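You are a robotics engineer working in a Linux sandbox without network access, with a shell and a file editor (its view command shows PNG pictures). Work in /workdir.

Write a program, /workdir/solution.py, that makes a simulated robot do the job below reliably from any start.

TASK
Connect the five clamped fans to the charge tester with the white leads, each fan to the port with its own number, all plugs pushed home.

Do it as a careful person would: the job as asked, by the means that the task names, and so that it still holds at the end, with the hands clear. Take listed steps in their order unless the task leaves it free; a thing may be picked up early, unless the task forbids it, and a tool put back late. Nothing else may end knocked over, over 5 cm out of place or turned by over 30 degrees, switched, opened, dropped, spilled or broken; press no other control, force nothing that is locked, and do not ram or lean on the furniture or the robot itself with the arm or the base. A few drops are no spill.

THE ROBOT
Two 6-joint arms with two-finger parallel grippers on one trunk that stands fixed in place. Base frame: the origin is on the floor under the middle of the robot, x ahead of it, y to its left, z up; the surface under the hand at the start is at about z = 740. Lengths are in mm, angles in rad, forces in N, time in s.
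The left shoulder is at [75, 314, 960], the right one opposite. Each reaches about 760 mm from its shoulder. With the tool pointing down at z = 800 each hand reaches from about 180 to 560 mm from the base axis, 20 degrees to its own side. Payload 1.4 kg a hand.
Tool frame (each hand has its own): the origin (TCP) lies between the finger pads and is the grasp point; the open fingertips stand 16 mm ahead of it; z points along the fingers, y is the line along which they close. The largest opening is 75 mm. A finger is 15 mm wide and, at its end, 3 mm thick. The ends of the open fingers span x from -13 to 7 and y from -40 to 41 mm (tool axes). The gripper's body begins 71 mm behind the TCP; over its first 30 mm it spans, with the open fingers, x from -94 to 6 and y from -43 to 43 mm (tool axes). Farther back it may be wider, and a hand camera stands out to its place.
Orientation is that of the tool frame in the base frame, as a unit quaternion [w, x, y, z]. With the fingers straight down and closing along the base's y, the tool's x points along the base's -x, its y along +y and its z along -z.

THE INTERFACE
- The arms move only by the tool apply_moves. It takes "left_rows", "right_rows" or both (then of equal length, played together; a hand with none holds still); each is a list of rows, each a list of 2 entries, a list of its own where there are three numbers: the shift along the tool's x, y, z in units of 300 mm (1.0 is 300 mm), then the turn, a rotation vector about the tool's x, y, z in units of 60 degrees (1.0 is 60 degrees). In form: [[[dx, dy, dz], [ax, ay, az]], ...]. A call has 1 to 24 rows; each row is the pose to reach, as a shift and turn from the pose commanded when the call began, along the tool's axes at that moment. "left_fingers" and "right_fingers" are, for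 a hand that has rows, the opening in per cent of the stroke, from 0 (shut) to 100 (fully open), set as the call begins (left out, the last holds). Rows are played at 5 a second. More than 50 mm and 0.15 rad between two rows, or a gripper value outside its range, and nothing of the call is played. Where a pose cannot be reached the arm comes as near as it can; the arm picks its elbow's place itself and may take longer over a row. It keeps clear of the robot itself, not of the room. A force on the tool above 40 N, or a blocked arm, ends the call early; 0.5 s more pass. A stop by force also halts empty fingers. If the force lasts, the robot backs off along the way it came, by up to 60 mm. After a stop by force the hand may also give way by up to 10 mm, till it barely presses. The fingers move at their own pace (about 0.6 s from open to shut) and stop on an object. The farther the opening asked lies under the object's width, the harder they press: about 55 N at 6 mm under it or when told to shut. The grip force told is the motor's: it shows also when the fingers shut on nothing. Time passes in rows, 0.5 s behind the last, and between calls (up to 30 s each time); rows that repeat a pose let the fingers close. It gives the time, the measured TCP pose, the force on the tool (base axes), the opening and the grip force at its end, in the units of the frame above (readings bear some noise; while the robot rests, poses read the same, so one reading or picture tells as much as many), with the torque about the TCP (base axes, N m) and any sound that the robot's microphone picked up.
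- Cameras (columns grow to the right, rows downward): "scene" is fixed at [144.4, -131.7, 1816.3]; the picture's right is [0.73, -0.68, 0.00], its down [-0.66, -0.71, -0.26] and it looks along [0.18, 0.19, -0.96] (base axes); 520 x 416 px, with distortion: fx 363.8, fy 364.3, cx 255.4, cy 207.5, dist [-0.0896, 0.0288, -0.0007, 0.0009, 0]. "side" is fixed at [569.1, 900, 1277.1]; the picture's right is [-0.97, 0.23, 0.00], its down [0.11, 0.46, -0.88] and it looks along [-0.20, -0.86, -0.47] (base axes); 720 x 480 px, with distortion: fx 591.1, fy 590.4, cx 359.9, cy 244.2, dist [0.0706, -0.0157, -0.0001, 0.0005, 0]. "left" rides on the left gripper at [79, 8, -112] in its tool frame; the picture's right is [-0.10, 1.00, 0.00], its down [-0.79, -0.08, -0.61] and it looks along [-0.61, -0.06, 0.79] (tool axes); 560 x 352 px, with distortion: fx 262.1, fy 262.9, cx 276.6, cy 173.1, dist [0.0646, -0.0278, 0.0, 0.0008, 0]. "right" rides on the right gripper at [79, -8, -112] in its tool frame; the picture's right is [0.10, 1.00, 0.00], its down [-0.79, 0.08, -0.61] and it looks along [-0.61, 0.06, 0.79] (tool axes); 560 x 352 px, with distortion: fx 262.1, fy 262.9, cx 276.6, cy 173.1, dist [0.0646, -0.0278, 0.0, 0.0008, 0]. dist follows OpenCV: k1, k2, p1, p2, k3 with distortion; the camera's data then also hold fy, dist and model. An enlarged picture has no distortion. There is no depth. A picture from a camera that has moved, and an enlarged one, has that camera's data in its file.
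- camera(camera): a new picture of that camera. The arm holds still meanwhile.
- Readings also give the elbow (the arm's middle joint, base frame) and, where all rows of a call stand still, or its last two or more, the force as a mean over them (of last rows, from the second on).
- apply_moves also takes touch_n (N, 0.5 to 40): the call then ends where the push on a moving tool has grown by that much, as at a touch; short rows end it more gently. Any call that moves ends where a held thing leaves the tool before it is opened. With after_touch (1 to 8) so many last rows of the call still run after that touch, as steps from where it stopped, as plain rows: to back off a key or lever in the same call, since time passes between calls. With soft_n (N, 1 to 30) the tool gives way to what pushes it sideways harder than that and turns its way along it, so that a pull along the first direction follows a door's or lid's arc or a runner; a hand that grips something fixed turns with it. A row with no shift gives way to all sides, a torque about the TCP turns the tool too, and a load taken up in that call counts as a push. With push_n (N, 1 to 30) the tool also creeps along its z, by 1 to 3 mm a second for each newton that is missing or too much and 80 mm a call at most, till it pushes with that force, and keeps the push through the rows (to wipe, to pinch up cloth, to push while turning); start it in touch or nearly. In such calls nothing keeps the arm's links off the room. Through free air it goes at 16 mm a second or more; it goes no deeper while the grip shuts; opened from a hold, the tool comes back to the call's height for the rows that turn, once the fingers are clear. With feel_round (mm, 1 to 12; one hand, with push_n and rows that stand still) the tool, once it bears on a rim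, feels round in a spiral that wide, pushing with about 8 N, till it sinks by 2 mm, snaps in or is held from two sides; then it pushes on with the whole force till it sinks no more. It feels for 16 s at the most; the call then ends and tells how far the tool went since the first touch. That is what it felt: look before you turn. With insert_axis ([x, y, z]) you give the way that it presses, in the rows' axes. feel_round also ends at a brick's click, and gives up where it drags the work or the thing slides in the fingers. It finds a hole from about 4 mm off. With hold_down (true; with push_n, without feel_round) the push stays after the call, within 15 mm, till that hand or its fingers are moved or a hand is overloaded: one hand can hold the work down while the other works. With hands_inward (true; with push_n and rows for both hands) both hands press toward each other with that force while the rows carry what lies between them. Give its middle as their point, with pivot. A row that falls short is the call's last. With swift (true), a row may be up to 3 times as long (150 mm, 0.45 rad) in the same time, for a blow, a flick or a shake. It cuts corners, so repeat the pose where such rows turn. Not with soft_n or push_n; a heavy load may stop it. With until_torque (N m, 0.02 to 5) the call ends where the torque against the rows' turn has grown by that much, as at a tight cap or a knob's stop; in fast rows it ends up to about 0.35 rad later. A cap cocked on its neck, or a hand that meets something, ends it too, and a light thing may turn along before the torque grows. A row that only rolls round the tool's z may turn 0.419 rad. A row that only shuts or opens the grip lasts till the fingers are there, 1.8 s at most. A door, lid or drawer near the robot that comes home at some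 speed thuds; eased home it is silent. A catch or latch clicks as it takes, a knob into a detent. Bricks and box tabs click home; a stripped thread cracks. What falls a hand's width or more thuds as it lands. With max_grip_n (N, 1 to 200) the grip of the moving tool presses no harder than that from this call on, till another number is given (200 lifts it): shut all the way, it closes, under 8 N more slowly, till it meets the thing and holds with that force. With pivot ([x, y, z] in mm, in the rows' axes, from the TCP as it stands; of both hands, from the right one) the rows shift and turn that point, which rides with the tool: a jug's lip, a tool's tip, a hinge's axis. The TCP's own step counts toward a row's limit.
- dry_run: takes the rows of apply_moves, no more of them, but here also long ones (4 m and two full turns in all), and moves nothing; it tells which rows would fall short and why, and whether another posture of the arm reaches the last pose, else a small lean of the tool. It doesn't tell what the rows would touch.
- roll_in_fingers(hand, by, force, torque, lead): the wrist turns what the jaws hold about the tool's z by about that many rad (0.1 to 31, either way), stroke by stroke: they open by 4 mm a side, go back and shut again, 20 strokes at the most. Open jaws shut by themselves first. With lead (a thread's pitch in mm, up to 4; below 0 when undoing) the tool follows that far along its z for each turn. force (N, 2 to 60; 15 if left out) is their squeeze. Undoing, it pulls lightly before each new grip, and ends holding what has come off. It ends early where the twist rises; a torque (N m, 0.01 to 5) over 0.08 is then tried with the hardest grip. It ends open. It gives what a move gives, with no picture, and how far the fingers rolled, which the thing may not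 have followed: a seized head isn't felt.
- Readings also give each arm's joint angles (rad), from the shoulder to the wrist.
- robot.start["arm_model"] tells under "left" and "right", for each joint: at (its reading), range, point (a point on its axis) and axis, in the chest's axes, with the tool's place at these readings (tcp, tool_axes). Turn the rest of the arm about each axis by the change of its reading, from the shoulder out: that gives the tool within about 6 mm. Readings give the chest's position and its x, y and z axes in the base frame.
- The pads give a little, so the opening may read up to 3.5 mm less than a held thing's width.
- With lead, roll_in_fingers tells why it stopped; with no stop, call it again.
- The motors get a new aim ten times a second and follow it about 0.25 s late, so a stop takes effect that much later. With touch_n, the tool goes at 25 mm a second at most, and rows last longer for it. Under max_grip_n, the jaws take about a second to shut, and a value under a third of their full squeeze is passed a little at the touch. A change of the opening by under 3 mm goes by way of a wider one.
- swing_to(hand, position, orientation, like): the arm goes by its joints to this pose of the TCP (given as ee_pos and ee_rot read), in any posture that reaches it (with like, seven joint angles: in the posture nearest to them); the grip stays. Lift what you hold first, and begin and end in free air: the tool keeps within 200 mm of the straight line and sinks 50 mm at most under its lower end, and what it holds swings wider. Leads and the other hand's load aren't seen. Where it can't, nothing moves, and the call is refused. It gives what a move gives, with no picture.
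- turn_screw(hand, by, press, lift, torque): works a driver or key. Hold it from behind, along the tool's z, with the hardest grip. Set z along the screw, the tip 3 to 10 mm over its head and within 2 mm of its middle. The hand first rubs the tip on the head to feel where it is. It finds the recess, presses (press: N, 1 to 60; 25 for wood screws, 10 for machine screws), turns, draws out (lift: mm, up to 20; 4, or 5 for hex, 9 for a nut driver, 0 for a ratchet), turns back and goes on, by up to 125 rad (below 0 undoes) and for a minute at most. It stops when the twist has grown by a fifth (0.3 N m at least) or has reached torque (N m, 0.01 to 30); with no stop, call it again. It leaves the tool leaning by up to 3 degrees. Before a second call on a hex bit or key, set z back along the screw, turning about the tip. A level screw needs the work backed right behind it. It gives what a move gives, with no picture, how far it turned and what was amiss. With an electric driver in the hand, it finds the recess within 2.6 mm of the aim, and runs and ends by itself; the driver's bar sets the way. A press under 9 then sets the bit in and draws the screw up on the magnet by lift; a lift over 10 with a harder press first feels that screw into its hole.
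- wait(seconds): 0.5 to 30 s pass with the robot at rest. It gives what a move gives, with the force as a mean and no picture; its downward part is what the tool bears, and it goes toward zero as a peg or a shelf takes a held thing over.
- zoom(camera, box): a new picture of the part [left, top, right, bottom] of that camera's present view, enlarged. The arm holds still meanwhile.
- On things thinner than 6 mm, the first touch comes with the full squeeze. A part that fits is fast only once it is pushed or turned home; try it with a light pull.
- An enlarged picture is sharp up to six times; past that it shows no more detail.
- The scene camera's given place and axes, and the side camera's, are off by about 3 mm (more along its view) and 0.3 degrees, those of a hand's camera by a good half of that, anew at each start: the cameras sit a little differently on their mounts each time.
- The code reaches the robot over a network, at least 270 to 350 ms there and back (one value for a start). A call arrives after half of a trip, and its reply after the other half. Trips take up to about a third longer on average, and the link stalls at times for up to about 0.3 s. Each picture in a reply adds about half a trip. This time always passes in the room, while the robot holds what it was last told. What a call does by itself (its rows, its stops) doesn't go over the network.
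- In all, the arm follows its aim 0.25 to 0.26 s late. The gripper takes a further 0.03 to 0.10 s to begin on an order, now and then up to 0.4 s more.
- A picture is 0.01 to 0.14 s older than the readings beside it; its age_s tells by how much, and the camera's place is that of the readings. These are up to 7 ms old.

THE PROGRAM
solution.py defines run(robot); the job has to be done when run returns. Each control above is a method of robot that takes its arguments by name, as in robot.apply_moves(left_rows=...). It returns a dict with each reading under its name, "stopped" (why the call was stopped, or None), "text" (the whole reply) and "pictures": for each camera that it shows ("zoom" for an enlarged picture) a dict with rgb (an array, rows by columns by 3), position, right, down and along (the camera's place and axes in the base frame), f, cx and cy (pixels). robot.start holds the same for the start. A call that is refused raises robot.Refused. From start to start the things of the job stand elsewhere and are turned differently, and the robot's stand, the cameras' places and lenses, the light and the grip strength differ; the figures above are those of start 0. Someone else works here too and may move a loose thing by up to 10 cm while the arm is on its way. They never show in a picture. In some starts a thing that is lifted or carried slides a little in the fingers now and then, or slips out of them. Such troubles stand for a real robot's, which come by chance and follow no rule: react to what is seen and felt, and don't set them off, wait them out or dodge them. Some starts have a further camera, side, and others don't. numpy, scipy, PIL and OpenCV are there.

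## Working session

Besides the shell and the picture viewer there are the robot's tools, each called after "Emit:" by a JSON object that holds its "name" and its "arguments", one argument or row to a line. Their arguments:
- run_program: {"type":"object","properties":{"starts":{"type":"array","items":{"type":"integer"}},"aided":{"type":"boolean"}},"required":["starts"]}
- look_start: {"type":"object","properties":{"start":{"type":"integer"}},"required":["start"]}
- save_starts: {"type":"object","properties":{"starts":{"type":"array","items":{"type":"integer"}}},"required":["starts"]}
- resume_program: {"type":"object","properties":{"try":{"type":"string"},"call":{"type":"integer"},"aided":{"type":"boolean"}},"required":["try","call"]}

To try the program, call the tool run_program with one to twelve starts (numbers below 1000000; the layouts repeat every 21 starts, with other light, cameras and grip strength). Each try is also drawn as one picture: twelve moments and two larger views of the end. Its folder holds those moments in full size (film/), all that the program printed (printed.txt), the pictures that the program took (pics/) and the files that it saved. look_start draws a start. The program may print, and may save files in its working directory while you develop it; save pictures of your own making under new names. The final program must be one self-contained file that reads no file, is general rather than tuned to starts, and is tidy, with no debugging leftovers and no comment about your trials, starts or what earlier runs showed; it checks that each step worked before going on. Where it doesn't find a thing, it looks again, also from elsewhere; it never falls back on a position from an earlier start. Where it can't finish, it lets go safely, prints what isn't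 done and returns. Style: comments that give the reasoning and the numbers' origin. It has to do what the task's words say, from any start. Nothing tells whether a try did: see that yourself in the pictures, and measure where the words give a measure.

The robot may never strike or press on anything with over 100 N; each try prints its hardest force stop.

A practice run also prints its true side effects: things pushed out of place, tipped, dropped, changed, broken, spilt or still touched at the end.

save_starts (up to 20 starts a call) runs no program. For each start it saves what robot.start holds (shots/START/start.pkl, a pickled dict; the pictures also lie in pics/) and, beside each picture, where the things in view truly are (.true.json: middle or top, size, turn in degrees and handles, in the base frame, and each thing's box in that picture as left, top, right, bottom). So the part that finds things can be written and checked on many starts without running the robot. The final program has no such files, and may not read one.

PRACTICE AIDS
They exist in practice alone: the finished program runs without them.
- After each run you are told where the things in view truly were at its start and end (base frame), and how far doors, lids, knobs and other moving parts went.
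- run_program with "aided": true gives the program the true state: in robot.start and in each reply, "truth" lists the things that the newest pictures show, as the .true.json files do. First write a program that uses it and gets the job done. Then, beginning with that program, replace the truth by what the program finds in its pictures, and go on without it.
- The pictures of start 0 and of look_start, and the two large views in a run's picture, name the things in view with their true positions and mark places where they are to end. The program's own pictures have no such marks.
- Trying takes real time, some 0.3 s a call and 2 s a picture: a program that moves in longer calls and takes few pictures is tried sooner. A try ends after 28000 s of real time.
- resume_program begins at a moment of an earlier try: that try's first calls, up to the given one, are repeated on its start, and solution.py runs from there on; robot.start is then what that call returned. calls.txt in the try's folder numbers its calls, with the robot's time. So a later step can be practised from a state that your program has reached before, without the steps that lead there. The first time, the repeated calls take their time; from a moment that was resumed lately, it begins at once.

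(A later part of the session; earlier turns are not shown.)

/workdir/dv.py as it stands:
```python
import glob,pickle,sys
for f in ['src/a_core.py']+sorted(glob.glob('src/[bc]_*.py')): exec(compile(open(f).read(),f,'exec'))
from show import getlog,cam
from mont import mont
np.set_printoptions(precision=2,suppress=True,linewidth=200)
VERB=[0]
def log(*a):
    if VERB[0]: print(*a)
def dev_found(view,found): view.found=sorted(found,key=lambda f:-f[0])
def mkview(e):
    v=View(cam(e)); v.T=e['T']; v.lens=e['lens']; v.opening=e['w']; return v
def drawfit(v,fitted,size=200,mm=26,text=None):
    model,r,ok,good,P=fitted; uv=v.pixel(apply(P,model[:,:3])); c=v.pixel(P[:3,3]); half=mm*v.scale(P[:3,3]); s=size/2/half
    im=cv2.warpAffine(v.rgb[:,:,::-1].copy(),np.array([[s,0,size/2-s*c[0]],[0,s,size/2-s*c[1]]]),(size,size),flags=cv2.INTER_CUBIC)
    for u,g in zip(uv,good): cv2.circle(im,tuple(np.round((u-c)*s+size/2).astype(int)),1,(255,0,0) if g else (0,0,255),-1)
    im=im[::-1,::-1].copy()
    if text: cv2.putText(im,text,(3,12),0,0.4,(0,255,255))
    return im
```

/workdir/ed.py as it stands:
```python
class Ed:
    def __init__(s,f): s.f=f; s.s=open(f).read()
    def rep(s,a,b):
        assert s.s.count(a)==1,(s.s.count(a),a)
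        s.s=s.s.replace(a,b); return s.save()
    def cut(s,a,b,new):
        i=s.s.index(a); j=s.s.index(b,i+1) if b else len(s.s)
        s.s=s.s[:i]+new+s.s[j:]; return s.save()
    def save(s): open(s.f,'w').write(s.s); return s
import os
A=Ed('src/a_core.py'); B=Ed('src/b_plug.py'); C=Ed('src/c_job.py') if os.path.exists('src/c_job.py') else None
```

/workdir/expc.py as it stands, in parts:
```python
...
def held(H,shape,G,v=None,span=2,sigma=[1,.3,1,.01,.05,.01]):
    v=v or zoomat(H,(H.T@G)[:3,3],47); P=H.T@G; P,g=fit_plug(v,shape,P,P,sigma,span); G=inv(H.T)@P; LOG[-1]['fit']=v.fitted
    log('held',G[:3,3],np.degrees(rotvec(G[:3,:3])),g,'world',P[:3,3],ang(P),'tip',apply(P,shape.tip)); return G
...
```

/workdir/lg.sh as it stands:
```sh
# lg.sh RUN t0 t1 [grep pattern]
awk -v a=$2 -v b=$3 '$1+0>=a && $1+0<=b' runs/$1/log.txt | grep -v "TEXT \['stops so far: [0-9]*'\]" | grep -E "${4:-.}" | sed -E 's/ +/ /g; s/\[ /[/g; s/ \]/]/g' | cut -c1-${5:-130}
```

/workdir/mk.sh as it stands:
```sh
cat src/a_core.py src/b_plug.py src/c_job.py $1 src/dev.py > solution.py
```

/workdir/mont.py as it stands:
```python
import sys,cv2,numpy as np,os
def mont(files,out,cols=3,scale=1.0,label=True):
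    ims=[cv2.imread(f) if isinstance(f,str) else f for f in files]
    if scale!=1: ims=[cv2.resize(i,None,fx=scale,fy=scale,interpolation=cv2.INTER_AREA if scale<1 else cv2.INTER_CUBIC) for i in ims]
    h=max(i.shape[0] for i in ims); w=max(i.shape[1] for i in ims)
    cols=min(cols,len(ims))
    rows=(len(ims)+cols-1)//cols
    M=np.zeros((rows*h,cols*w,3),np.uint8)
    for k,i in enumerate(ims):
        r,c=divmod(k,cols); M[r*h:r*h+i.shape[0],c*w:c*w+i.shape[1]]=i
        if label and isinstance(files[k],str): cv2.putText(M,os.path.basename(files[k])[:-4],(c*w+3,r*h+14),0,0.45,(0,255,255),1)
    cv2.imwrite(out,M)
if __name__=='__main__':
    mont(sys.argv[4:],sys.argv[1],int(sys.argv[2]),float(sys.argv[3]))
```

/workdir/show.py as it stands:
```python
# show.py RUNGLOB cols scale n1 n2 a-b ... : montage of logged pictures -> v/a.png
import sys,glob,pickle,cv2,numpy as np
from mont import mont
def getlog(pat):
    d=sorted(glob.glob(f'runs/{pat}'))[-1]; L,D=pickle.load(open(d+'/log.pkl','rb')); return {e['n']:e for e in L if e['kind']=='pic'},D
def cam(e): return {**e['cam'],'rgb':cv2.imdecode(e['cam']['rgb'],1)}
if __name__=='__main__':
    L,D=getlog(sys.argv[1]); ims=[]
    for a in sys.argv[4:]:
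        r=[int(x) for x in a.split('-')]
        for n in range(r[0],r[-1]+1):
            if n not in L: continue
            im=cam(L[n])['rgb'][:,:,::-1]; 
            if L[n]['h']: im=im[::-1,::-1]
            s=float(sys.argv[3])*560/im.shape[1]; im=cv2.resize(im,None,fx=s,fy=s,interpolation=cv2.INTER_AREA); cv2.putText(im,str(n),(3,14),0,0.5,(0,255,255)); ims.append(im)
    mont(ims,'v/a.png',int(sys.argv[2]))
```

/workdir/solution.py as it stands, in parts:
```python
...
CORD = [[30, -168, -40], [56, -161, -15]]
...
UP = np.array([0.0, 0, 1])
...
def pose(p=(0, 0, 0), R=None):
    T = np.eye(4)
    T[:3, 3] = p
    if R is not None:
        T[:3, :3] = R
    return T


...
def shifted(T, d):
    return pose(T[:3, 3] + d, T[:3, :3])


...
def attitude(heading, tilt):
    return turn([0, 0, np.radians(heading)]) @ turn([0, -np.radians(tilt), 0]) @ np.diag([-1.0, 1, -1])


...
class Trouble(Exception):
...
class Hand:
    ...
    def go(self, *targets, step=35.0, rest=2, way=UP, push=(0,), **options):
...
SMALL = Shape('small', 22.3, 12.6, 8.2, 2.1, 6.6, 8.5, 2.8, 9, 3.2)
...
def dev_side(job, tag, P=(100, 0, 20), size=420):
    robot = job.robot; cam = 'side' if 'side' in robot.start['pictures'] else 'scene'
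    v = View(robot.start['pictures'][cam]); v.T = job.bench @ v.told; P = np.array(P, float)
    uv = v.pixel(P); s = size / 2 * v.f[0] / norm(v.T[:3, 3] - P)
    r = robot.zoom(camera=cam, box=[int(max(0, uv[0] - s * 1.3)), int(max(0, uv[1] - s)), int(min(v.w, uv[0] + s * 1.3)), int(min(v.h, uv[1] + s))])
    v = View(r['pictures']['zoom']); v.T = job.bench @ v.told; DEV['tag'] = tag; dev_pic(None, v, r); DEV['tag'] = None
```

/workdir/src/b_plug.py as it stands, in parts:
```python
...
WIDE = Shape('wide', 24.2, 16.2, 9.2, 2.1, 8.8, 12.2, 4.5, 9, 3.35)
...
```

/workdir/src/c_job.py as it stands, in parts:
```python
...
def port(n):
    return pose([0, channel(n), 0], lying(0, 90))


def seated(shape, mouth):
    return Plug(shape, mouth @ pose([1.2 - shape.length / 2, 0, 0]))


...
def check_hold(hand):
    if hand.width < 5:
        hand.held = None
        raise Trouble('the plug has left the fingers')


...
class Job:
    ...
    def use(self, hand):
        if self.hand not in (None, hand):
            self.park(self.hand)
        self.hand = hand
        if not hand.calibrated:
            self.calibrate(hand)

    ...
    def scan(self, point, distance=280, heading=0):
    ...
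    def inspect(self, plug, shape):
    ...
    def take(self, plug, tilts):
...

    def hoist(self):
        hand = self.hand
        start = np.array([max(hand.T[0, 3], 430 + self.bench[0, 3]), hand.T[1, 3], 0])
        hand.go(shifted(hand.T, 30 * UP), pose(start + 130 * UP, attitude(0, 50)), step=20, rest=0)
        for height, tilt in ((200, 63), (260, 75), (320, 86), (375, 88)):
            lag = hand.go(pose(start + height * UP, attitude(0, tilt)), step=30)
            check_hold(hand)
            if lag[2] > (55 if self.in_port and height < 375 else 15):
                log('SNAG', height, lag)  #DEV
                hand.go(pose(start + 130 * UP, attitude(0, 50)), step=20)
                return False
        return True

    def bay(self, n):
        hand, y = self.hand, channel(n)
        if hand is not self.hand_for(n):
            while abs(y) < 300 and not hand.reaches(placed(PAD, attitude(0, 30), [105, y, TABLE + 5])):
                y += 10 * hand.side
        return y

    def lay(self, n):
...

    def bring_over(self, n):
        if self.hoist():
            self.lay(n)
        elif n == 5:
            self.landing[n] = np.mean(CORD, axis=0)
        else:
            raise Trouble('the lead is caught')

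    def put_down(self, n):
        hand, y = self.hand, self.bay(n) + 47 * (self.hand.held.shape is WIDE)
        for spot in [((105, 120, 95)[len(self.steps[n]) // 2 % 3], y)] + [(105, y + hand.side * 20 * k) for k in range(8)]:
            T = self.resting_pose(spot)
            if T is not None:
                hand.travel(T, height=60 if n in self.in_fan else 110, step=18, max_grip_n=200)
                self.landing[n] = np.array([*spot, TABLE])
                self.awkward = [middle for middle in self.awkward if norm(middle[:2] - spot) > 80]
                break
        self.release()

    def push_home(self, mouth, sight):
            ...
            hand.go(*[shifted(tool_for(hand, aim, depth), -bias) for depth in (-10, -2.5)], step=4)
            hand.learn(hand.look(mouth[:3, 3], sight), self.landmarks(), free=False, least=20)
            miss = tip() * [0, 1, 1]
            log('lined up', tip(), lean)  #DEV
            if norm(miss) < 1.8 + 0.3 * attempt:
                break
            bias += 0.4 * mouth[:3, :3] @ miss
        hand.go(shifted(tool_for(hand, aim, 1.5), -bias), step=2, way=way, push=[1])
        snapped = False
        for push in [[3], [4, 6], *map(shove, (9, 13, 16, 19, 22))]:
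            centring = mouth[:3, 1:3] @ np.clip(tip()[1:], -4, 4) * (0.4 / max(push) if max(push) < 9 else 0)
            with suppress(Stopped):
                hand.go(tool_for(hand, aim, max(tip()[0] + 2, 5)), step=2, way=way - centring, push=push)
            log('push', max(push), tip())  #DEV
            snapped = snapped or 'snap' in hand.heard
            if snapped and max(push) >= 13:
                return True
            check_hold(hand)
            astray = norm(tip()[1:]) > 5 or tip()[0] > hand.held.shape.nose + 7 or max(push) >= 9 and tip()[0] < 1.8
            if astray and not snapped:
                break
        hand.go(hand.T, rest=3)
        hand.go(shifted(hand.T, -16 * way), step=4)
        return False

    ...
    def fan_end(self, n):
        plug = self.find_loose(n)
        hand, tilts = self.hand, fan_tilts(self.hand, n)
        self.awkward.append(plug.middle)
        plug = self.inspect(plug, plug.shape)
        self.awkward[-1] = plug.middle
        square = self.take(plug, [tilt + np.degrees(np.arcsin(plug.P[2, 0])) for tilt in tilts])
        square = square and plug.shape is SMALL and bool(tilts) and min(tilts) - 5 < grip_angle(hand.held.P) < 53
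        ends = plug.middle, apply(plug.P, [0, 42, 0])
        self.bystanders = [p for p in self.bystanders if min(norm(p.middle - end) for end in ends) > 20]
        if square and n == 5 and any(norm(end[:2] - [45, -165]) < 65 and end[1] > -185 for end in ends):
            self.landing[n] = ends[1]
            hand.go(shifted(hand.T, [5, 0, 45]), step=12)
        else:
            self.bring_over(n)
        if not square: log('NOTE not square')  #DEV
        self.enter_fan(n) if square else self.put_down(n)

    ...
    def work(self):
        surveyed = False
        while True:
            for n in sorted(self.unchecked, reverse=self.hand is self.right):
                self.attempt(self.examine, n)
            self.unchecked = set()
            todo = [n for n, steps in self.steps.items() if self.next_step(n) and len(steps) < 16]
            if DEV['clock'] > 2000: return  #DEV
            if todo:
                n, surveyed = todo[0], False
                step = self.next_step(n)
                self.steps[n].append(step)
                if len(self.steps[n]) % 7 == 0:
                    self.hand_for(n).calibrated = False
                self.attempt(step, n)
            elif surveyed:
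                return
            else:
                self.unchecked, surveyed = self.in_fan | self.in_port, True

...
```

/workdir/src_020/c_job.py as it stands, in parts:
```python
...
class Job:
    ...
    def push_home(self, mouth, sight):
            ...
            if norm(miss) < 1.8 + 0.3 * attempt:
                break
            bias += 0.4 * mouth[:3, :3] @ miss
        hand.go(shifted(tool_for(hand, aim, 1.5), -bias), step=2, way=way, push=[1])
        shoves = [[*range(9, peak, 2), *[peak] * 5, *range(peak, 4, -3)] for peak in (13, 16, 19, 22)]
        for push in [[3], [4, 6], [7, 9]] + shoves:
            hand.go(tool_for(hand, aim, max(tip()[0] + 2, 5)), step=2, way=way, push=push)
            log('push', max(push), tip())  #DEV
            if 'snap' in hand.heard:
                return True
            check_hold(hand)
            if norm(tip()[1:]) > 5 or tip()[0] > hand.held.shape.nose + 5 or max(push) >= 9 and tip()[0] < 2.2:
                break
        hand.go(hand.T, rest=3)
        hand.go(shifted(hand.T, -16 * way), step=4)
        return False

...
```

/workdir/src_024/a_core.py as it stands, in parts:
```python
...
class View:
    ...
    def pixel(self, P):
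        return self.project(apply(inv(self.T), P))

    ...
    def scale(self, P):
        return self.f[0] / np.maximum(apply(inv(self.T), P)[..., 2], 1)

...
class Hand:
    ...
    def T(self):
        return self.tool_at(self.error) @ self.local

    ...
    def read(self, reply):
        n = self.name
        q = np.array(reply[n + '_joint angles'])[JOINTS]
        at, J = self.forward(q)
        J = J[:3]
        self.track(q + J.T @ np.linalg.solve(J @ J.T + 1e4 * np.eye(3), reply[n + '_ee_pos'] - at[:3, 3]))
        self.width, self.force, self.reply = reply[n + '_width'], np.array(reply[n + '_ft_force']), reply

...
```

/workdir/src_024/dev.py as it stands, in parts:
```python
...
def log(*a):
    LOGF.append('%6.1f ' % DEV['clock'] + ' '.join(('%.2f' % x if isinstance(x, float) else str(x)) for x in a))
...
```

```bash
cd /workdir && sh lg.sh 025_start21 0 300 'scan|TROUBLE|NOTE|take|===|gripped|SNAG|TEXT|hold|pivot' 250 | sed -E 's/(wide|small)\([0-9.]+ [23][0-9][0-9]\.[^)]*\),? ?//g; s/np.float64\(([0-9]+)\.[0-9]*\)/\1/; s/\.[0-9] / /g' | cut -c1-170; sh lg.sh 025_start21 1283 1313 'go|TEXT|TROUBLE' 160; python3 show.py 025_start21 5 0.62 13-42
```

```text
 5 === fan_end 5
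 31 scan [105. -115.] [wide(215 -215 -31.6|h-30 p-0 r0|1.00), wide(69 -105 -31.7|h-14 p-0 r1|0.99), small(193 -250 -30.0|h-31 p-1 r-0|1.00), small(60 -144 -28.0|h-15 p-21
 39 scan (100, -190) [wide(68 -104 -30.2|h-14 p0 r-1|1.00), small(193 -251 -31.3|h-30 p-0 r0|0.97), small(61 -144 -32.4|h-14 p-0 r1|1.00), wide(214 -214 -30.6|h-29 p0 r-0
 44 scan [60 -144 -28.] [wide(68 -105 -29.7|h-14 p-0 r46|0.91), small(61 -145 -30.7|h-15 p-0 r-1|1.00)]
 44 take small(60 -144 -29.2|h-14 p0 r-2|0.97) (False, 30, 1, 19.6, 0)
 54 take small(60 -144 -29.2|h-14 p0 r-2|0.97) (False, 30, 1, 19.6, 0)
 62 gripped 11.30
 71 hold small(102 -137 18.4|h-0 p1 r1|0.60) [1 0 13.7] 29.75 was [1 0. 13.9] 30.34 corner [8 0 6.5]
 94 TEXT ['heard: snap']
 100 === port_end 5
 104 scan [71 -104 -30.6] [wide(214 -215 -31.3|h-30 p-0 r-0|1.00), wide(138 -138 -30.5|h174 p-0 r-0|1.00), small(193 -251 -29.9|h-30 p-0 r1|1.00), small(176 -156 -25.1|h9
 112 scan [138. -138 -30.5] [wide(215 -215 -31.3|h-30 p0 r-0|1.00), wide(128 -136 -16.7|h175 p-43 r55|1.00), small(195 -252 -32.0|h-30 p0 r0|0.98)]
 112 take wide(128 -136 -16.7|h175 p-43 r55|1.00) (True, 28, 1, 32.2, 0)
 124 take wide(127 -134 -20.1|h172 p-33 r56|1.00) (True, 28, 1, 32.2, 0)
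 129 TROUBLE something is in the way of the hand 
 139 === port_end 5
 143 scan [71 -104 -30.6] [wide(215 -215 -31.5|h-30 p0 r-0|1.00), wide(119 -117 -18.3|h161 p-49 r-2|1.00), small(193 -251 -30.3|h-30 p-0 r1|1.00)]
 149 scan [119. -117 -18.3] [wide(118 -116 -16.9|h164 p-50 r-2|0.97), small(194 -254 -31.9|h-31 p-0 r-0|1.00)]
 149 take wide(121 -117 -20.4|h165 p-24 r36|0.99) (False, 10, 0, 36.2, -18)
 161 take wide(122 -117 -23.0|h165 p-22 r21|1.00) (False, 10, 0, 36.2, -18)
 180 gripped 15.10
 182 hold wide(125 -113 8.9|h138 p-23 r1|0.66) [-7 -0 4.4] 33.79 was [-7 0. 8.5] 34.94 corner [-0 -0 -3.2]
 196 pivot 1.40 35.79 [-1 -1 -6.]
 198 pivot 1.98 39.79 [-1 -1 -6.5]
 200 pivot 2.43 48.79 [-1 -0 -7.7]
 203 pivot 2.68 59.79 [-1 -0 -7.8]
 206 pivot 2.84 65.79 [-1. -1 -7.7]
 209 pivot 3.24 70.79 [-1 -1 -7.8]
 211 pivot 3.74 76.79 [-1 -1. -7.9]
 213 pivot 4.20 78.79 [-1 -1 -8.]
 215 pivot 4.53 81.79 [-1 -1 -7.8]
 219 hold wide(-6 -220 28.6|h94 p-76 r5|0.55) [1 -0 9.1] 76.61 was [0 -0 7.] 81.79 corner [1 -0 -1.2]
 219 TROUBLE the plug does not sit squarely in the fingers 
 243 NOTE socket empty 5
 243 === fan_end 5
 247 scan [120. -93.] [wide(214 -215 -31.3|h-30 p-0 r-0|1.00), small(193 -251 -30.4|h-31 p-0 r1|1.00), wide(188 -142 -13.8|h177 p-44 r-49|0.98)]
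 256 scan (100, -190) [wide(122 -90 -26.1|h-137 p-22 r-0|0.94), small(192 -250 -29.4|h-30 p-1 r-1|1.00), wide(215 -215 -30.8|h-30 p0 r-0|1.00), small(188 -124 -28.6|h-1 p
 265 scan [122 -90 -26.1] [wide(213 -214 -31.0|h-30 p-1 r0|0.99), wide(118 -94 -17.3|h-136 p-53 r3|0.84), wide(193 -127 -31.2|h177 p0 r-0|1.00), ]
 265 take wide(117 -95 -16.0|h-136 p-52 r-1|0.83) (True, 34, 1, 27.2, 0)
 278 take wide(118 -93 -14.8|h-131 p-55 r6|0.91) (True, 34, 1, 23.2, 0)
 283 TROUBLE the wide plug is no longer under the hand 
 291 === fan_end 5
 295 scan [120. -93.] [wide(214 -215 -31.7|h-30 p-1 r-0|1.00), wide(98 -131 -30.2|h180 p4 r-0|0.79), small(192 -250 -30.7|h-31 p-1 r-0|1.00), wide(201 -145 -29.5|h176 p-2
1288.0 go r [101.5 -129.7 130.] err [-38.2 -18.4 -56.9] [-4.2 11.5 -0.6] F [-0.8 3.6 -11.6] w 15.40 
1291.2 go r [101.5 -129.7 200.] err [-59.5 -22. -118.1] [-7.4 22.5 2.1] F [7. 1.9 -27.4] w 15.70 
1294.5 go r [101.5 -129.7 130.] err [-39.3 -18.9 -54.2] [-4. 11.5 -0.4] F [-3.3 -2.9 -9.2] w 15.90 
1294.5 TROUBLE the lead is caught 
1297.0 go r [62.2 -148.6 75.8] err [-3.1 -2. -1.5] [-0.3 0.7 -0.6] F [0.6 -1.8 -2.3] w 15.70 
1306.0 TEXT ['stopped in row 12 (right hand): the force on the tool passed its limit at 158 N (the readings are from after the stop); the commanded pose is now 
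1308.8 go r [65. -118.9 66.1] err [0. 0. -0.] [0. -0. 0.] F [-1.7 -0.4 0.1] w 14.60 
```

View /workdir/v/a.png

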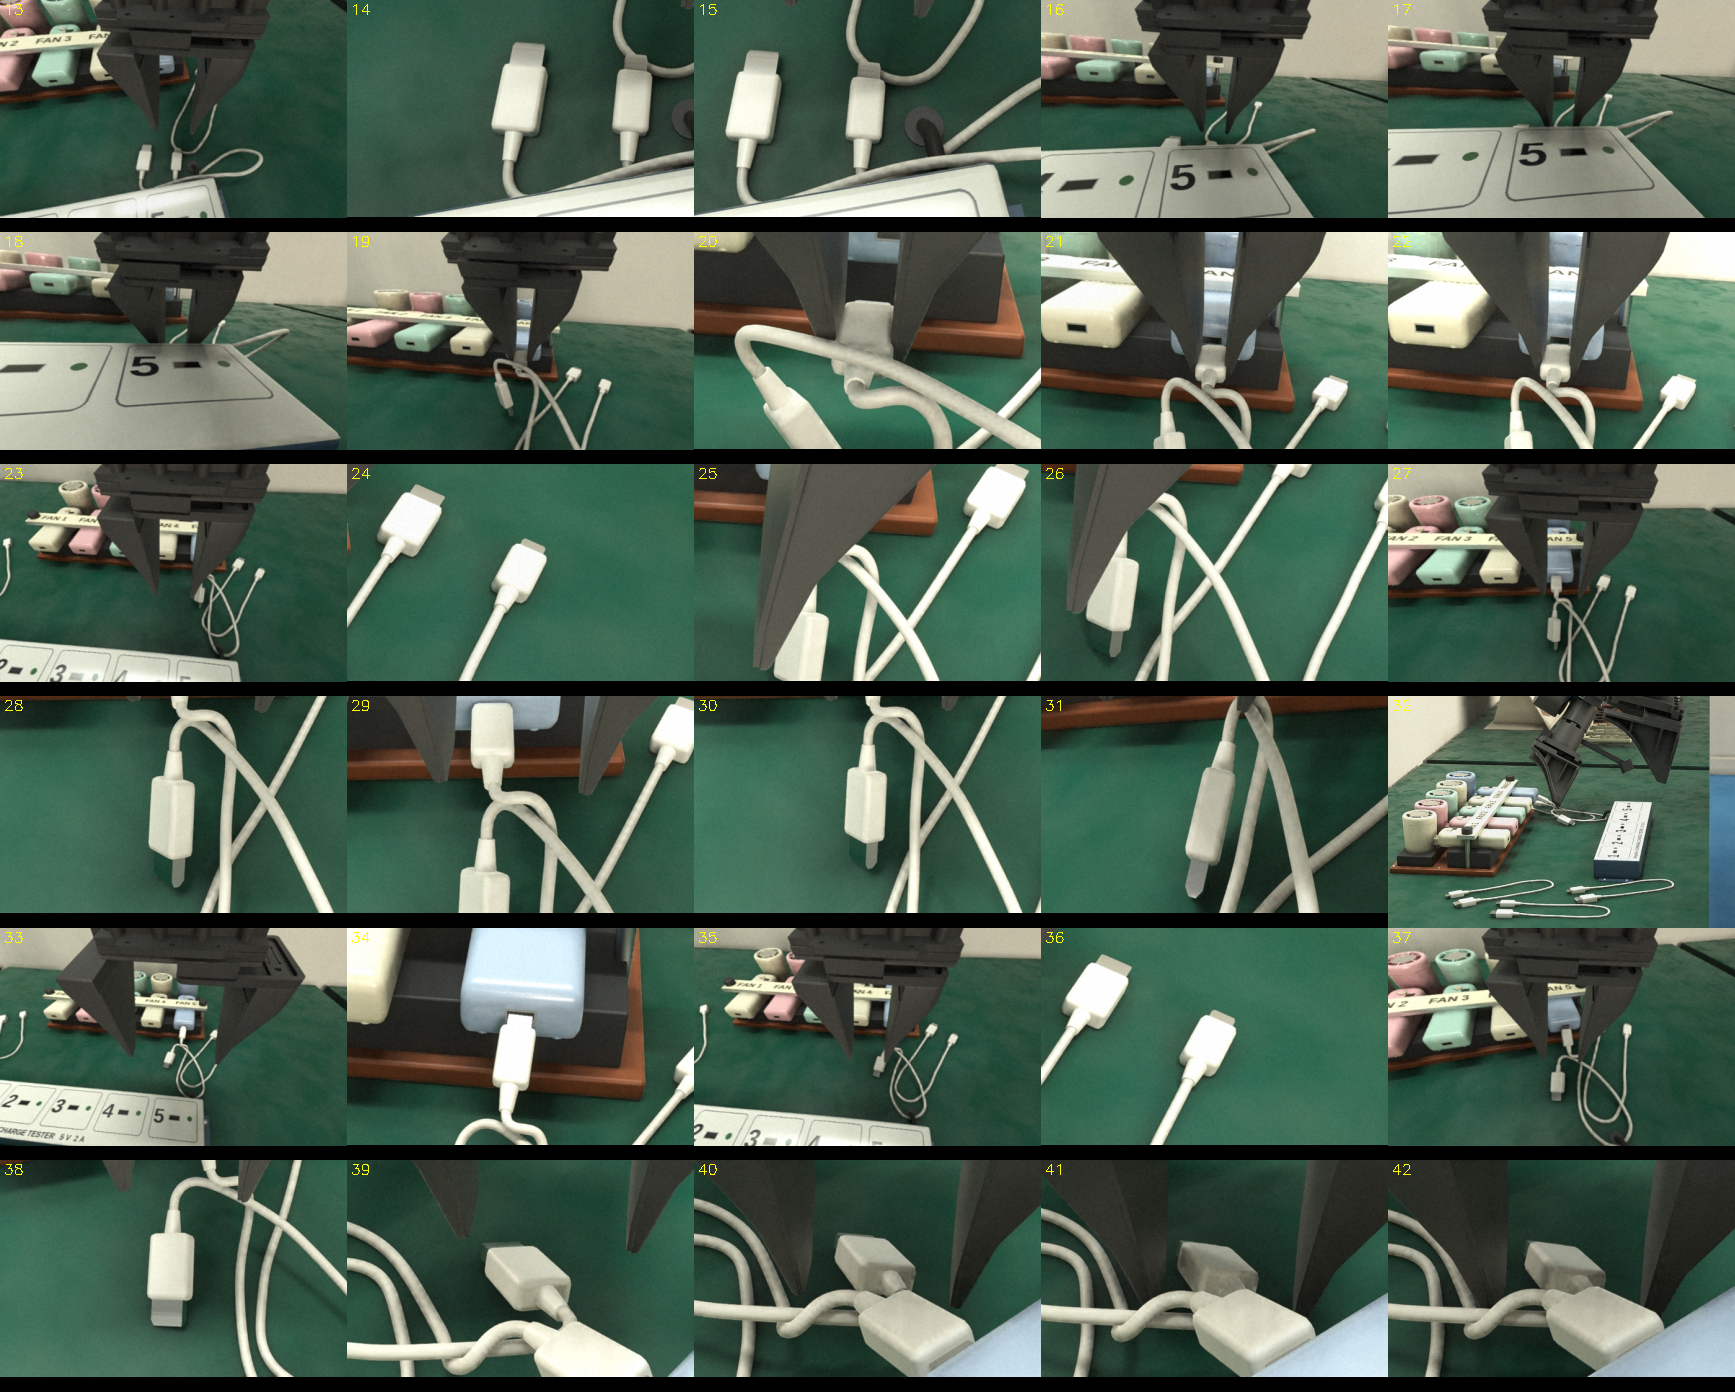

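```bash
cd /workdir && for r in 024_start23 022_start0 022_start15; do echo -- $r; sh lg.sh $r 0 215 'TROUBLE|NOTE|take|===|gripped|SNAG' 100 | sed -E 's/np.float64\(([0-9]+)\.[0-9]*\)/\1/; s/\.[0-9] / /g'; done; cat > t1.py <<'E'
from show import *
ims=[]
for r in ['024_start23','022_start0','022_start15']:
    L,D=getlog(r); lines=open('runs/'+r+'/log.txt').read().split('\n'); n=0; pick=[]; seen=set()
    for l in lines:
        if ' PIC ' in l: n=int(l.split()[-1])
        elif ' take small' in l and 's' not in seen: seen.add('s'); pick+=[max(m for m in L if m<n and L[m]['cam']['f']<300),n]
        elif ' hold small' in l and 'h' not in seen: seen.add('h'); pick+=[n-1]
        elif ' take wide' in l and 'w' not in seen: seen.add('w'); pick+=[max(m for m in L if m<n and L[m]['cam']['f']<300)]
    for n in pick:
        im=cam(L[n])['rgb'][::-1,::-1,::-1]; im=cv2.resize(im,(480,300),interpolation=cv2.INTER_AREA); cv2.putText(im,'%s:%d'%(r,n),(3,14),0,0.5,(0,255,255)); ims.append(im)
mont(ims,'v/a.png',4)
E
python3 t1.py
```

```text
-- 024_start23
 6 === fan_end 5
 45 take small(75 -165 -30.5|h-30 p-1 r-1|1.00) (False, 33, 1, 28.6
 54 take small(76 -163 -30.5|h-30 p-0 r0|1.00) (False, 29, 1, 23.6,
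 65 gripped 11.10
 103 === port_end 5
 117 take wide(97 -130 -30.3|h-18 p1 r-0|1.00) (False, 28, 1, 32.2, 0)
 134 take wide(97 -132 -30.3|h-2 p-1 r-0|1.00) (False, 28, 1, 27.2, 0)
 146 gripped 14.90
 212 === fan_end 4
-- 022_start0
 5 === fan_end 5
 40 take small(60 -144 -28.0|h-14 p-2 r2|1.00) (False, 30, 1, 19.6)
 48 take small(60 -144 -28.0|h-14 p-2 r2|1.00) (False, 30, 1, 19.6)
 56 gripped 11.20
 98 === port_end 5
 108 TROUBLE the wide plug is not where it was seen
 120 === port_end 5
 130 take wide(121 -113 -20.9|h-80 p-44 r-3|0.95) (False, 22, 1, 32.2)
 142 take wide(119 -113 -22.7|h-79 p-29 r-12|0.74) (False, 28, 0, 27.2)
 160 gripped 14.90
-- 022_start15
 5 === fan_end 5
 40 take small(113 -224 -30.3|h35 p-1 r-0|1.00) (False, 34, 1, 28.6)
 48 take small(113 -224 -30.7|h35 p-1 r0|1.00) (False, 34, 1, 28.6)
 59 gripped 11.20
 113 === port_end 5
 122 take wide(101 -87 -26.2|h14 p-19 r0|1.00) (False, 28, 1, 32.2)
 129 take wide(101 -86 -26.7|h14 p-19 r-0|1.00) (False, 28, 1, 32.2)
 136 gripped 15.00
 198 === fan_end 4
 211 take small(148 -387 -31.1|h-24 p-1 r-1|1.00) (False, 34, 1, 28.6)
```

View /workdir/v/a.png

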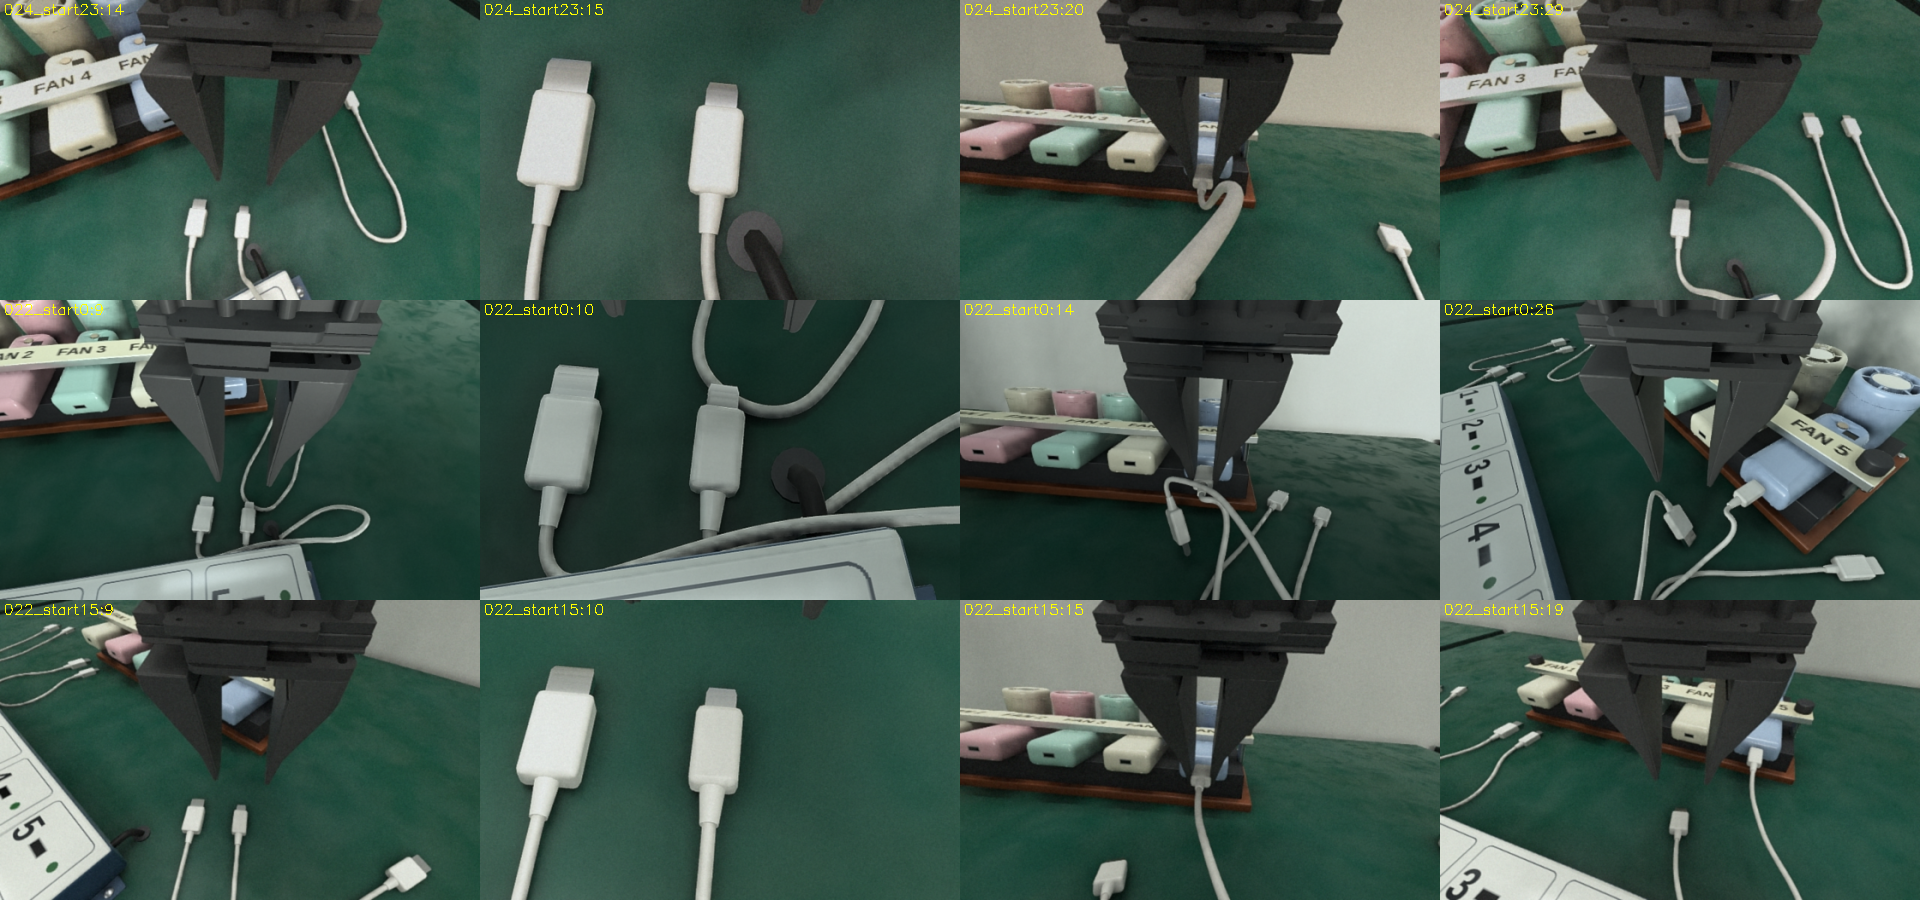

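```bash
cd /workdir && cat > t1.py <<'E'
from dv import *
ims=[]
for r in ['025_start35','025_start51','025_start40']:
    L,D=getlog(r); lines=open('runs/'+r+'/log.txt').read().split('\n')
    for i,l in enumerate(lines):
        if ' examine ' in l and l.endswith('True'):
            k=int(l.split()[2]); n=int(lines[i+1].split()[-1]); v=mkview(L[n]); p=seated(WIDE,port(k))
            c=v.pixel(p.middle); half=27*v.scale(p.middle); s=95/half
            im=cv2.warpAffine(v.rgb[:,:,::-1].copy(),np.array([[s,0,95-s*c[0]],[0,s,95-s*c[1]]]),(190,190),flags=cv2.INTER_CUBIC)[::-1,::-1].copy()
            cv2.putText(im,'%s p%d t%d'%(r[9:],k,L[n]['clock']),(3,12),0,0.4,(0,0,255)); ims.append(im)
    print(v.T[:3,3],v.scale(p.middle))
mont(ims,'v/a.png',10)
E
python3 t1.py; sh lg.sh 025_start35 565 581 'go|push|TEXT' 150
```

```text
[ -86.65 -147.37  227.15] 6.11600581845422
[ -89.98 -148.55  226.14] 6.1121730752455745
[ -91.16 -147.72  227.15] 6.132709325455917
 565.2 go l [-1. 0.1 29.2] err [0.3 0.1 -0.8] [-0.1 -0.1 -0.] F [1.1 -2.7 10.9] w 14.90 
 565.2 push 6 [6.6 -0. 0.3]
 568.4 go l [-1. 0.1 26.4] err [1.1 -0.5 1.7] [-0. -0. 0.] F [-1.5 1.3 7.1] w 14.90 
 568.4 push 9 [6.9 -0.6 1.1]
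 572.2 TEXT ['heard: snap']
 572.2 go l [-1. 0.1 26.1] err [1.5 0. 0.1] [-0.3 -0.3 0.1] F [-1.2 1.2 1.8] w 14.90 
 572.2 push 13 [8.7 -0.1 1.7]
 573.8 go l [0.5 0.2 26.3] err [-0.2 0.1 0.] [0. 0. -0.] F [0.5 -0.1 2.7] w 14.90 
 577.9 go l [0.8 0.7 86.2] err [-0.6 -0.2 -0.2] [-0.5 -0.4 0.] F [-0.6 0.1 -1.3] w 27.90 miss 3
 580.7 go l [-3. 0. 130.] err [1.3 -1.3 0.8] [-0.3 -0.3 0.2] F [2.8 -3.8 -0.1] w 74.70 
```

View /workdir/v/a.png

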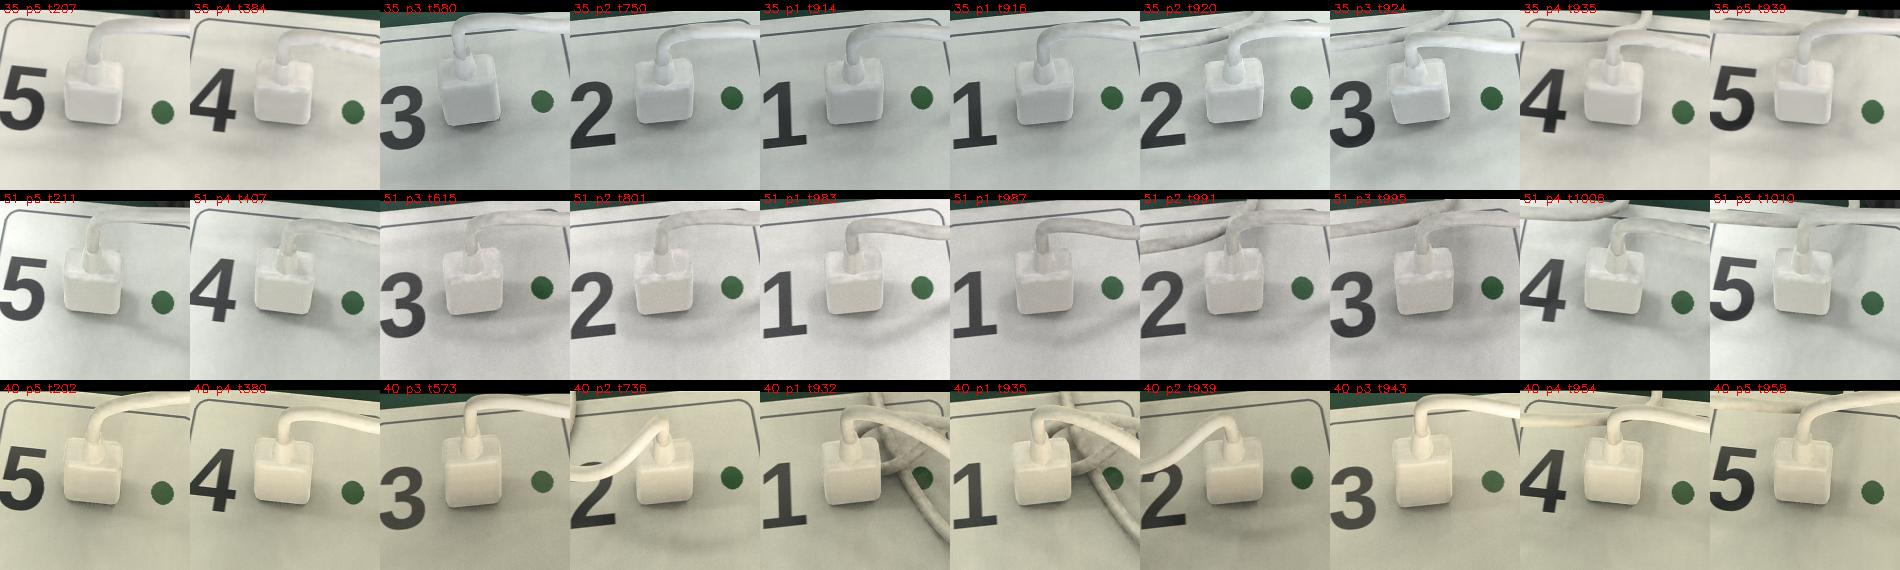

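```bash
cd /workdir && ls runs/025_start35 runs/025_start35/film | head -30 | tr '\n' ' '; cat > t2.py <<'E'
import glob,re,sys,numpy as np
for d in sorted(glob.glob('runs/'+sys.argv[1]+'*')):
    out=[]; cur=[]
    for l in open(d+'/log.txt'):
        if '===' in l: st=l.split()[2:4]
        if 'lined up' in l: cur=[]
        m=re.search(r' push (\d+) \[(.*)\]',l)
        if m: cur.append([float(x) for x in m.group(2).split()])
        if ' examine' in l and cur and st[0]=='port_end':
            out.append('p%s %s'%(st[1],'/'.join('%.1f'%c[0] for c in cur))); cur=[]
    print(d[14:],' | '.join(out))
E
echo; python3 t2.py 025; grep -n "pull" runs/024_start19/log.txt | head -20; grep -n "pop" runs/024_start19/log.txt
```

```text
runs/025_start35: calls.txt film film.png log.pkl log.txt pics printed.txt solution.py  runs/025_start35/film: 00_0s.png 01_35s.png 02_74s.png 03_116s.png 04_167s.png 05_237s.png 06_298s.png 07_410s.png 08_572s.png 09_708s.png 10_831s.png 11_944s.png 
21 p5 2.4/3.7/5.3/8.7 | p5 3.7/6.2/8.1/12.5
22 p5 3.3/5.3/6.1/10.5 | p4 5.2/6.1/6.6/10.3 | p3 3.9/6.6/7.3/11.7 | p2 4.0/5.8/7.3/11.4 | p1 3.8/5.3/6.7/10.6
26 p5 3.3/4.0/5.3/9.2 | p4 2.4/4.2/5.2/9.6 | p3 2.7/4.7/5.1/9.8 | p2 2.7/4.2/4.5/8.8 | p1 4.4/6.2/7.2/11.5
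35 p5 3.6/5.0/6.3/10.4 | p4 4.4/6.2/7.4/11.4 | p3 3.8/6.6/6.9/8.7 | p2 4.7/5.7/6.3/9.3 | p1 3.2/4.9/6.0/10.3
37 p5 3.8/5.4/6.5/10.9 | p4 3.3/4.3/7.0/9.3 | p3 1.3/1.8/5.3/10.0 | p2 2.9/4.5/5.1/10.0 | p1 2.9/4.6/5.7/9.7
38 p5 4.4/6.2/6.9/11.4 | p4 4.3/5.9/6.9/11.1 | p3 5.4/7.2/7.2/11.0 | p2 3.6/4.2/5.9/10.9 | p1 2.4/3.9/4.9/9.1
39 p5 4.4/5.7/7.0/11.4 | p4 3.7/5.2/6.5/10.4 | p3 2.8/6.1/5.5/12.1 | p2 3.6/5.2/10.3/13.3 | p1 2.7/5.2/6.2/9.9
40 p5 3.5/4.9/6.2/10.7 | p4 3.2/4.7/6.0/9.9 | p3 4.2/5.0/6.1/10.8 | p2 4.0/4.4/4.9/10.1 | p1 3.0/4.0/5.4/6.1/10.6
41 p5 2.8/4.7/9.8/10.1 | p4 2.5/4.1/5.1/9.6 | p3 3.7/4.7/7.1/12.2 | p2 4.9/7.5/10.5/11.6 | p1 2.2/3.9/5.8/10.6
45 p5 0.9/4.7/6.0/10.0 | p4 1.2/5.0/5.2/7.5/10.3 | p3 1.9/5.8/6.0/12.3 | p2 4.1/6.4/7.1/11.5 | p1 2.6/3.5/4.8/9.2
49 p5 3.0/3.5/4.4/8.6 | p4 2.2/4.2/4.9/9.0 | p3 4.4/7.1/10.0/11.4 | p2 3.8/5.5/6.3/11.0 | p1 5.9/9.2/9.8/14.1
51 p5 3.2/5.2/6.1/10.2 | p4 3.6/5.5/6.0/9.9 | p3 3.3/4.9/6.6/10.7 | p2 3.2/3.7/4.7/9.2 | p1 2.6/3.4/4.4/8.8
341: 389.3 pull 1 [-0.1 -0.2  3.2]
343: 392.0 pull 2 [ 0.3 -0.1  3.7]
345: 394.6 pull 3 [ 0.6 -0.1  4.1]
347: 397.2 pull 4 [ 0.7 -0.2  4.7]
349: 399.7 pull 5 [1.  0.1 5.3]
352: 402.1 pull 6 [ 9.9  2.3 24.7]
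306: 334.9 TEXT ['heard: pop']
323: 373.6 NOTE pop
350: 402.1 TEXT ['heard: pop']
```

```bash
cd /workdir && cat > e1.py <<'E'
from ed import *
C.rep("""        snapped = False
""","""        enough = None
""")
C.rep("""            snapped = snapped or 'snap' in hand.heard
            if snapped and max(push) >= 13:
""","""            if 'snap' in hand.heard:
                enough = min(max(13, *push) + 3 * (hand.held.shape is WIDE), 22)
            if max(push) == enough:
""")
C.rep("if astray and not snapped:","if astray and not enough:")
C.cut("""    def hoist(self):""","""    def bay(self""","""    def hoist(self):
        hand, low = self.hand, self.hand.T
        start = np.array([max(low[0, 3], 430 + self.bench[0, 3]), low[1, 3], 0])
        stages = [pose(start + z * UP, attitude(0, tilt)) for z, tilt in ((130, 50), (200, 63), (260, 75), (320, 86), (375, 88))]
        for T in [shifted(low, 70 * UP), *stages]:
            lag = hand.go(T, step=25)
            check_hold(hand)
            if lag[2] > (55 if self.in_port and 130 < T[2, 3] < 375 else 15):
                log('SNAG', T[2, 3], lag)  #DEV
                hand.go(shifted(low, 40 * UP), step=20)
                return False
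        return True

""")
C.cut("""    def bring_over(self, n):""","""    def put_down(self""","""    def bring_over(self, n):
        low = self.hand.T
        if self.hoist():
            self.lay(n)
        elif n == 5 and self.hand.held.shape is SMALL:
            self.landing[n] = np.mean(CORD, axis=0)
        else:
            self.hand.go(shifted(low, 3 * UP), step=12)
            self.hand.held = None
            raise Trouble('the lead is caught')

""")
C.rep("""            hand.go(shifted(hand.T, [5, 0, 45]), step=12)
""","""            ahead = max(0, 130 - plug.middle[0])
            hand.go(*[shifted(hand.T, way) for way in ([0, 0, 7], [ahead, 0, 7], [ahead, 0, 40])], step=6)
""")
E
python3 e1.py; cat > exp.py <<'E'


_fan_end = Job.fan_end
def fan_end(self, n):
    if n == 5 and not DEV.get('tried') and int(abs(self.robot.start['right_ee_pos'][0]) * 10) % 3 == 0:
        DEV['tried'] = True; log('NOTE variant A')
        self.use(self.right); hand = self.hand
        plug = min(self.scan((100, -130)), key=lambda p: norm(p.middle[:2] - [68, -105]))
        self.take(self.inspect(plug, WIDE), [28, 22, 16])
        T = hand.T
        hand.go(shifted(T, [10, 0, 40]), pose([70, -200, 15], attitude(-30, 25)), pose([42, -250, -16], attitude(-50, 25)), step=10)
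        for y in range(-290, -560, -30):
            lag = hand.go(pose([42, y, -16], attitude(-50, 25)), step=8); log('NOTE lag', y, lag.round())
            if y < -400: dev_side(self, 'draw', (40, -180, -20), 150)
            if norm(lag) > 30: break
        self.bring_over(n); self.put_down(n)
        return
    if n == 3: raise SystemExit
    _fan_end(self, n)
Job.fan_end = fan_end
_port_end = Job.port_end
def port_end(self, n):
    if n == 4 or DEV['clock'] > 600: raise SystemExit
    _port_end(self, n)
Job.port_end = port_end
_r = run
def run(robot):
    with suppress(SystemExit): _r(robot)
E
sed -i "s/DEV\['clock'\] > 2000/DEV['clock'] > DEV.get('cap', 1700)/" src/c_job.py; sh mk.sh exp.py; echo "DEV['cap']=600" >> solution.py; python3 -c "import ast;ast.parse(open('solution.py').read())"
```

```text
(no output)
```

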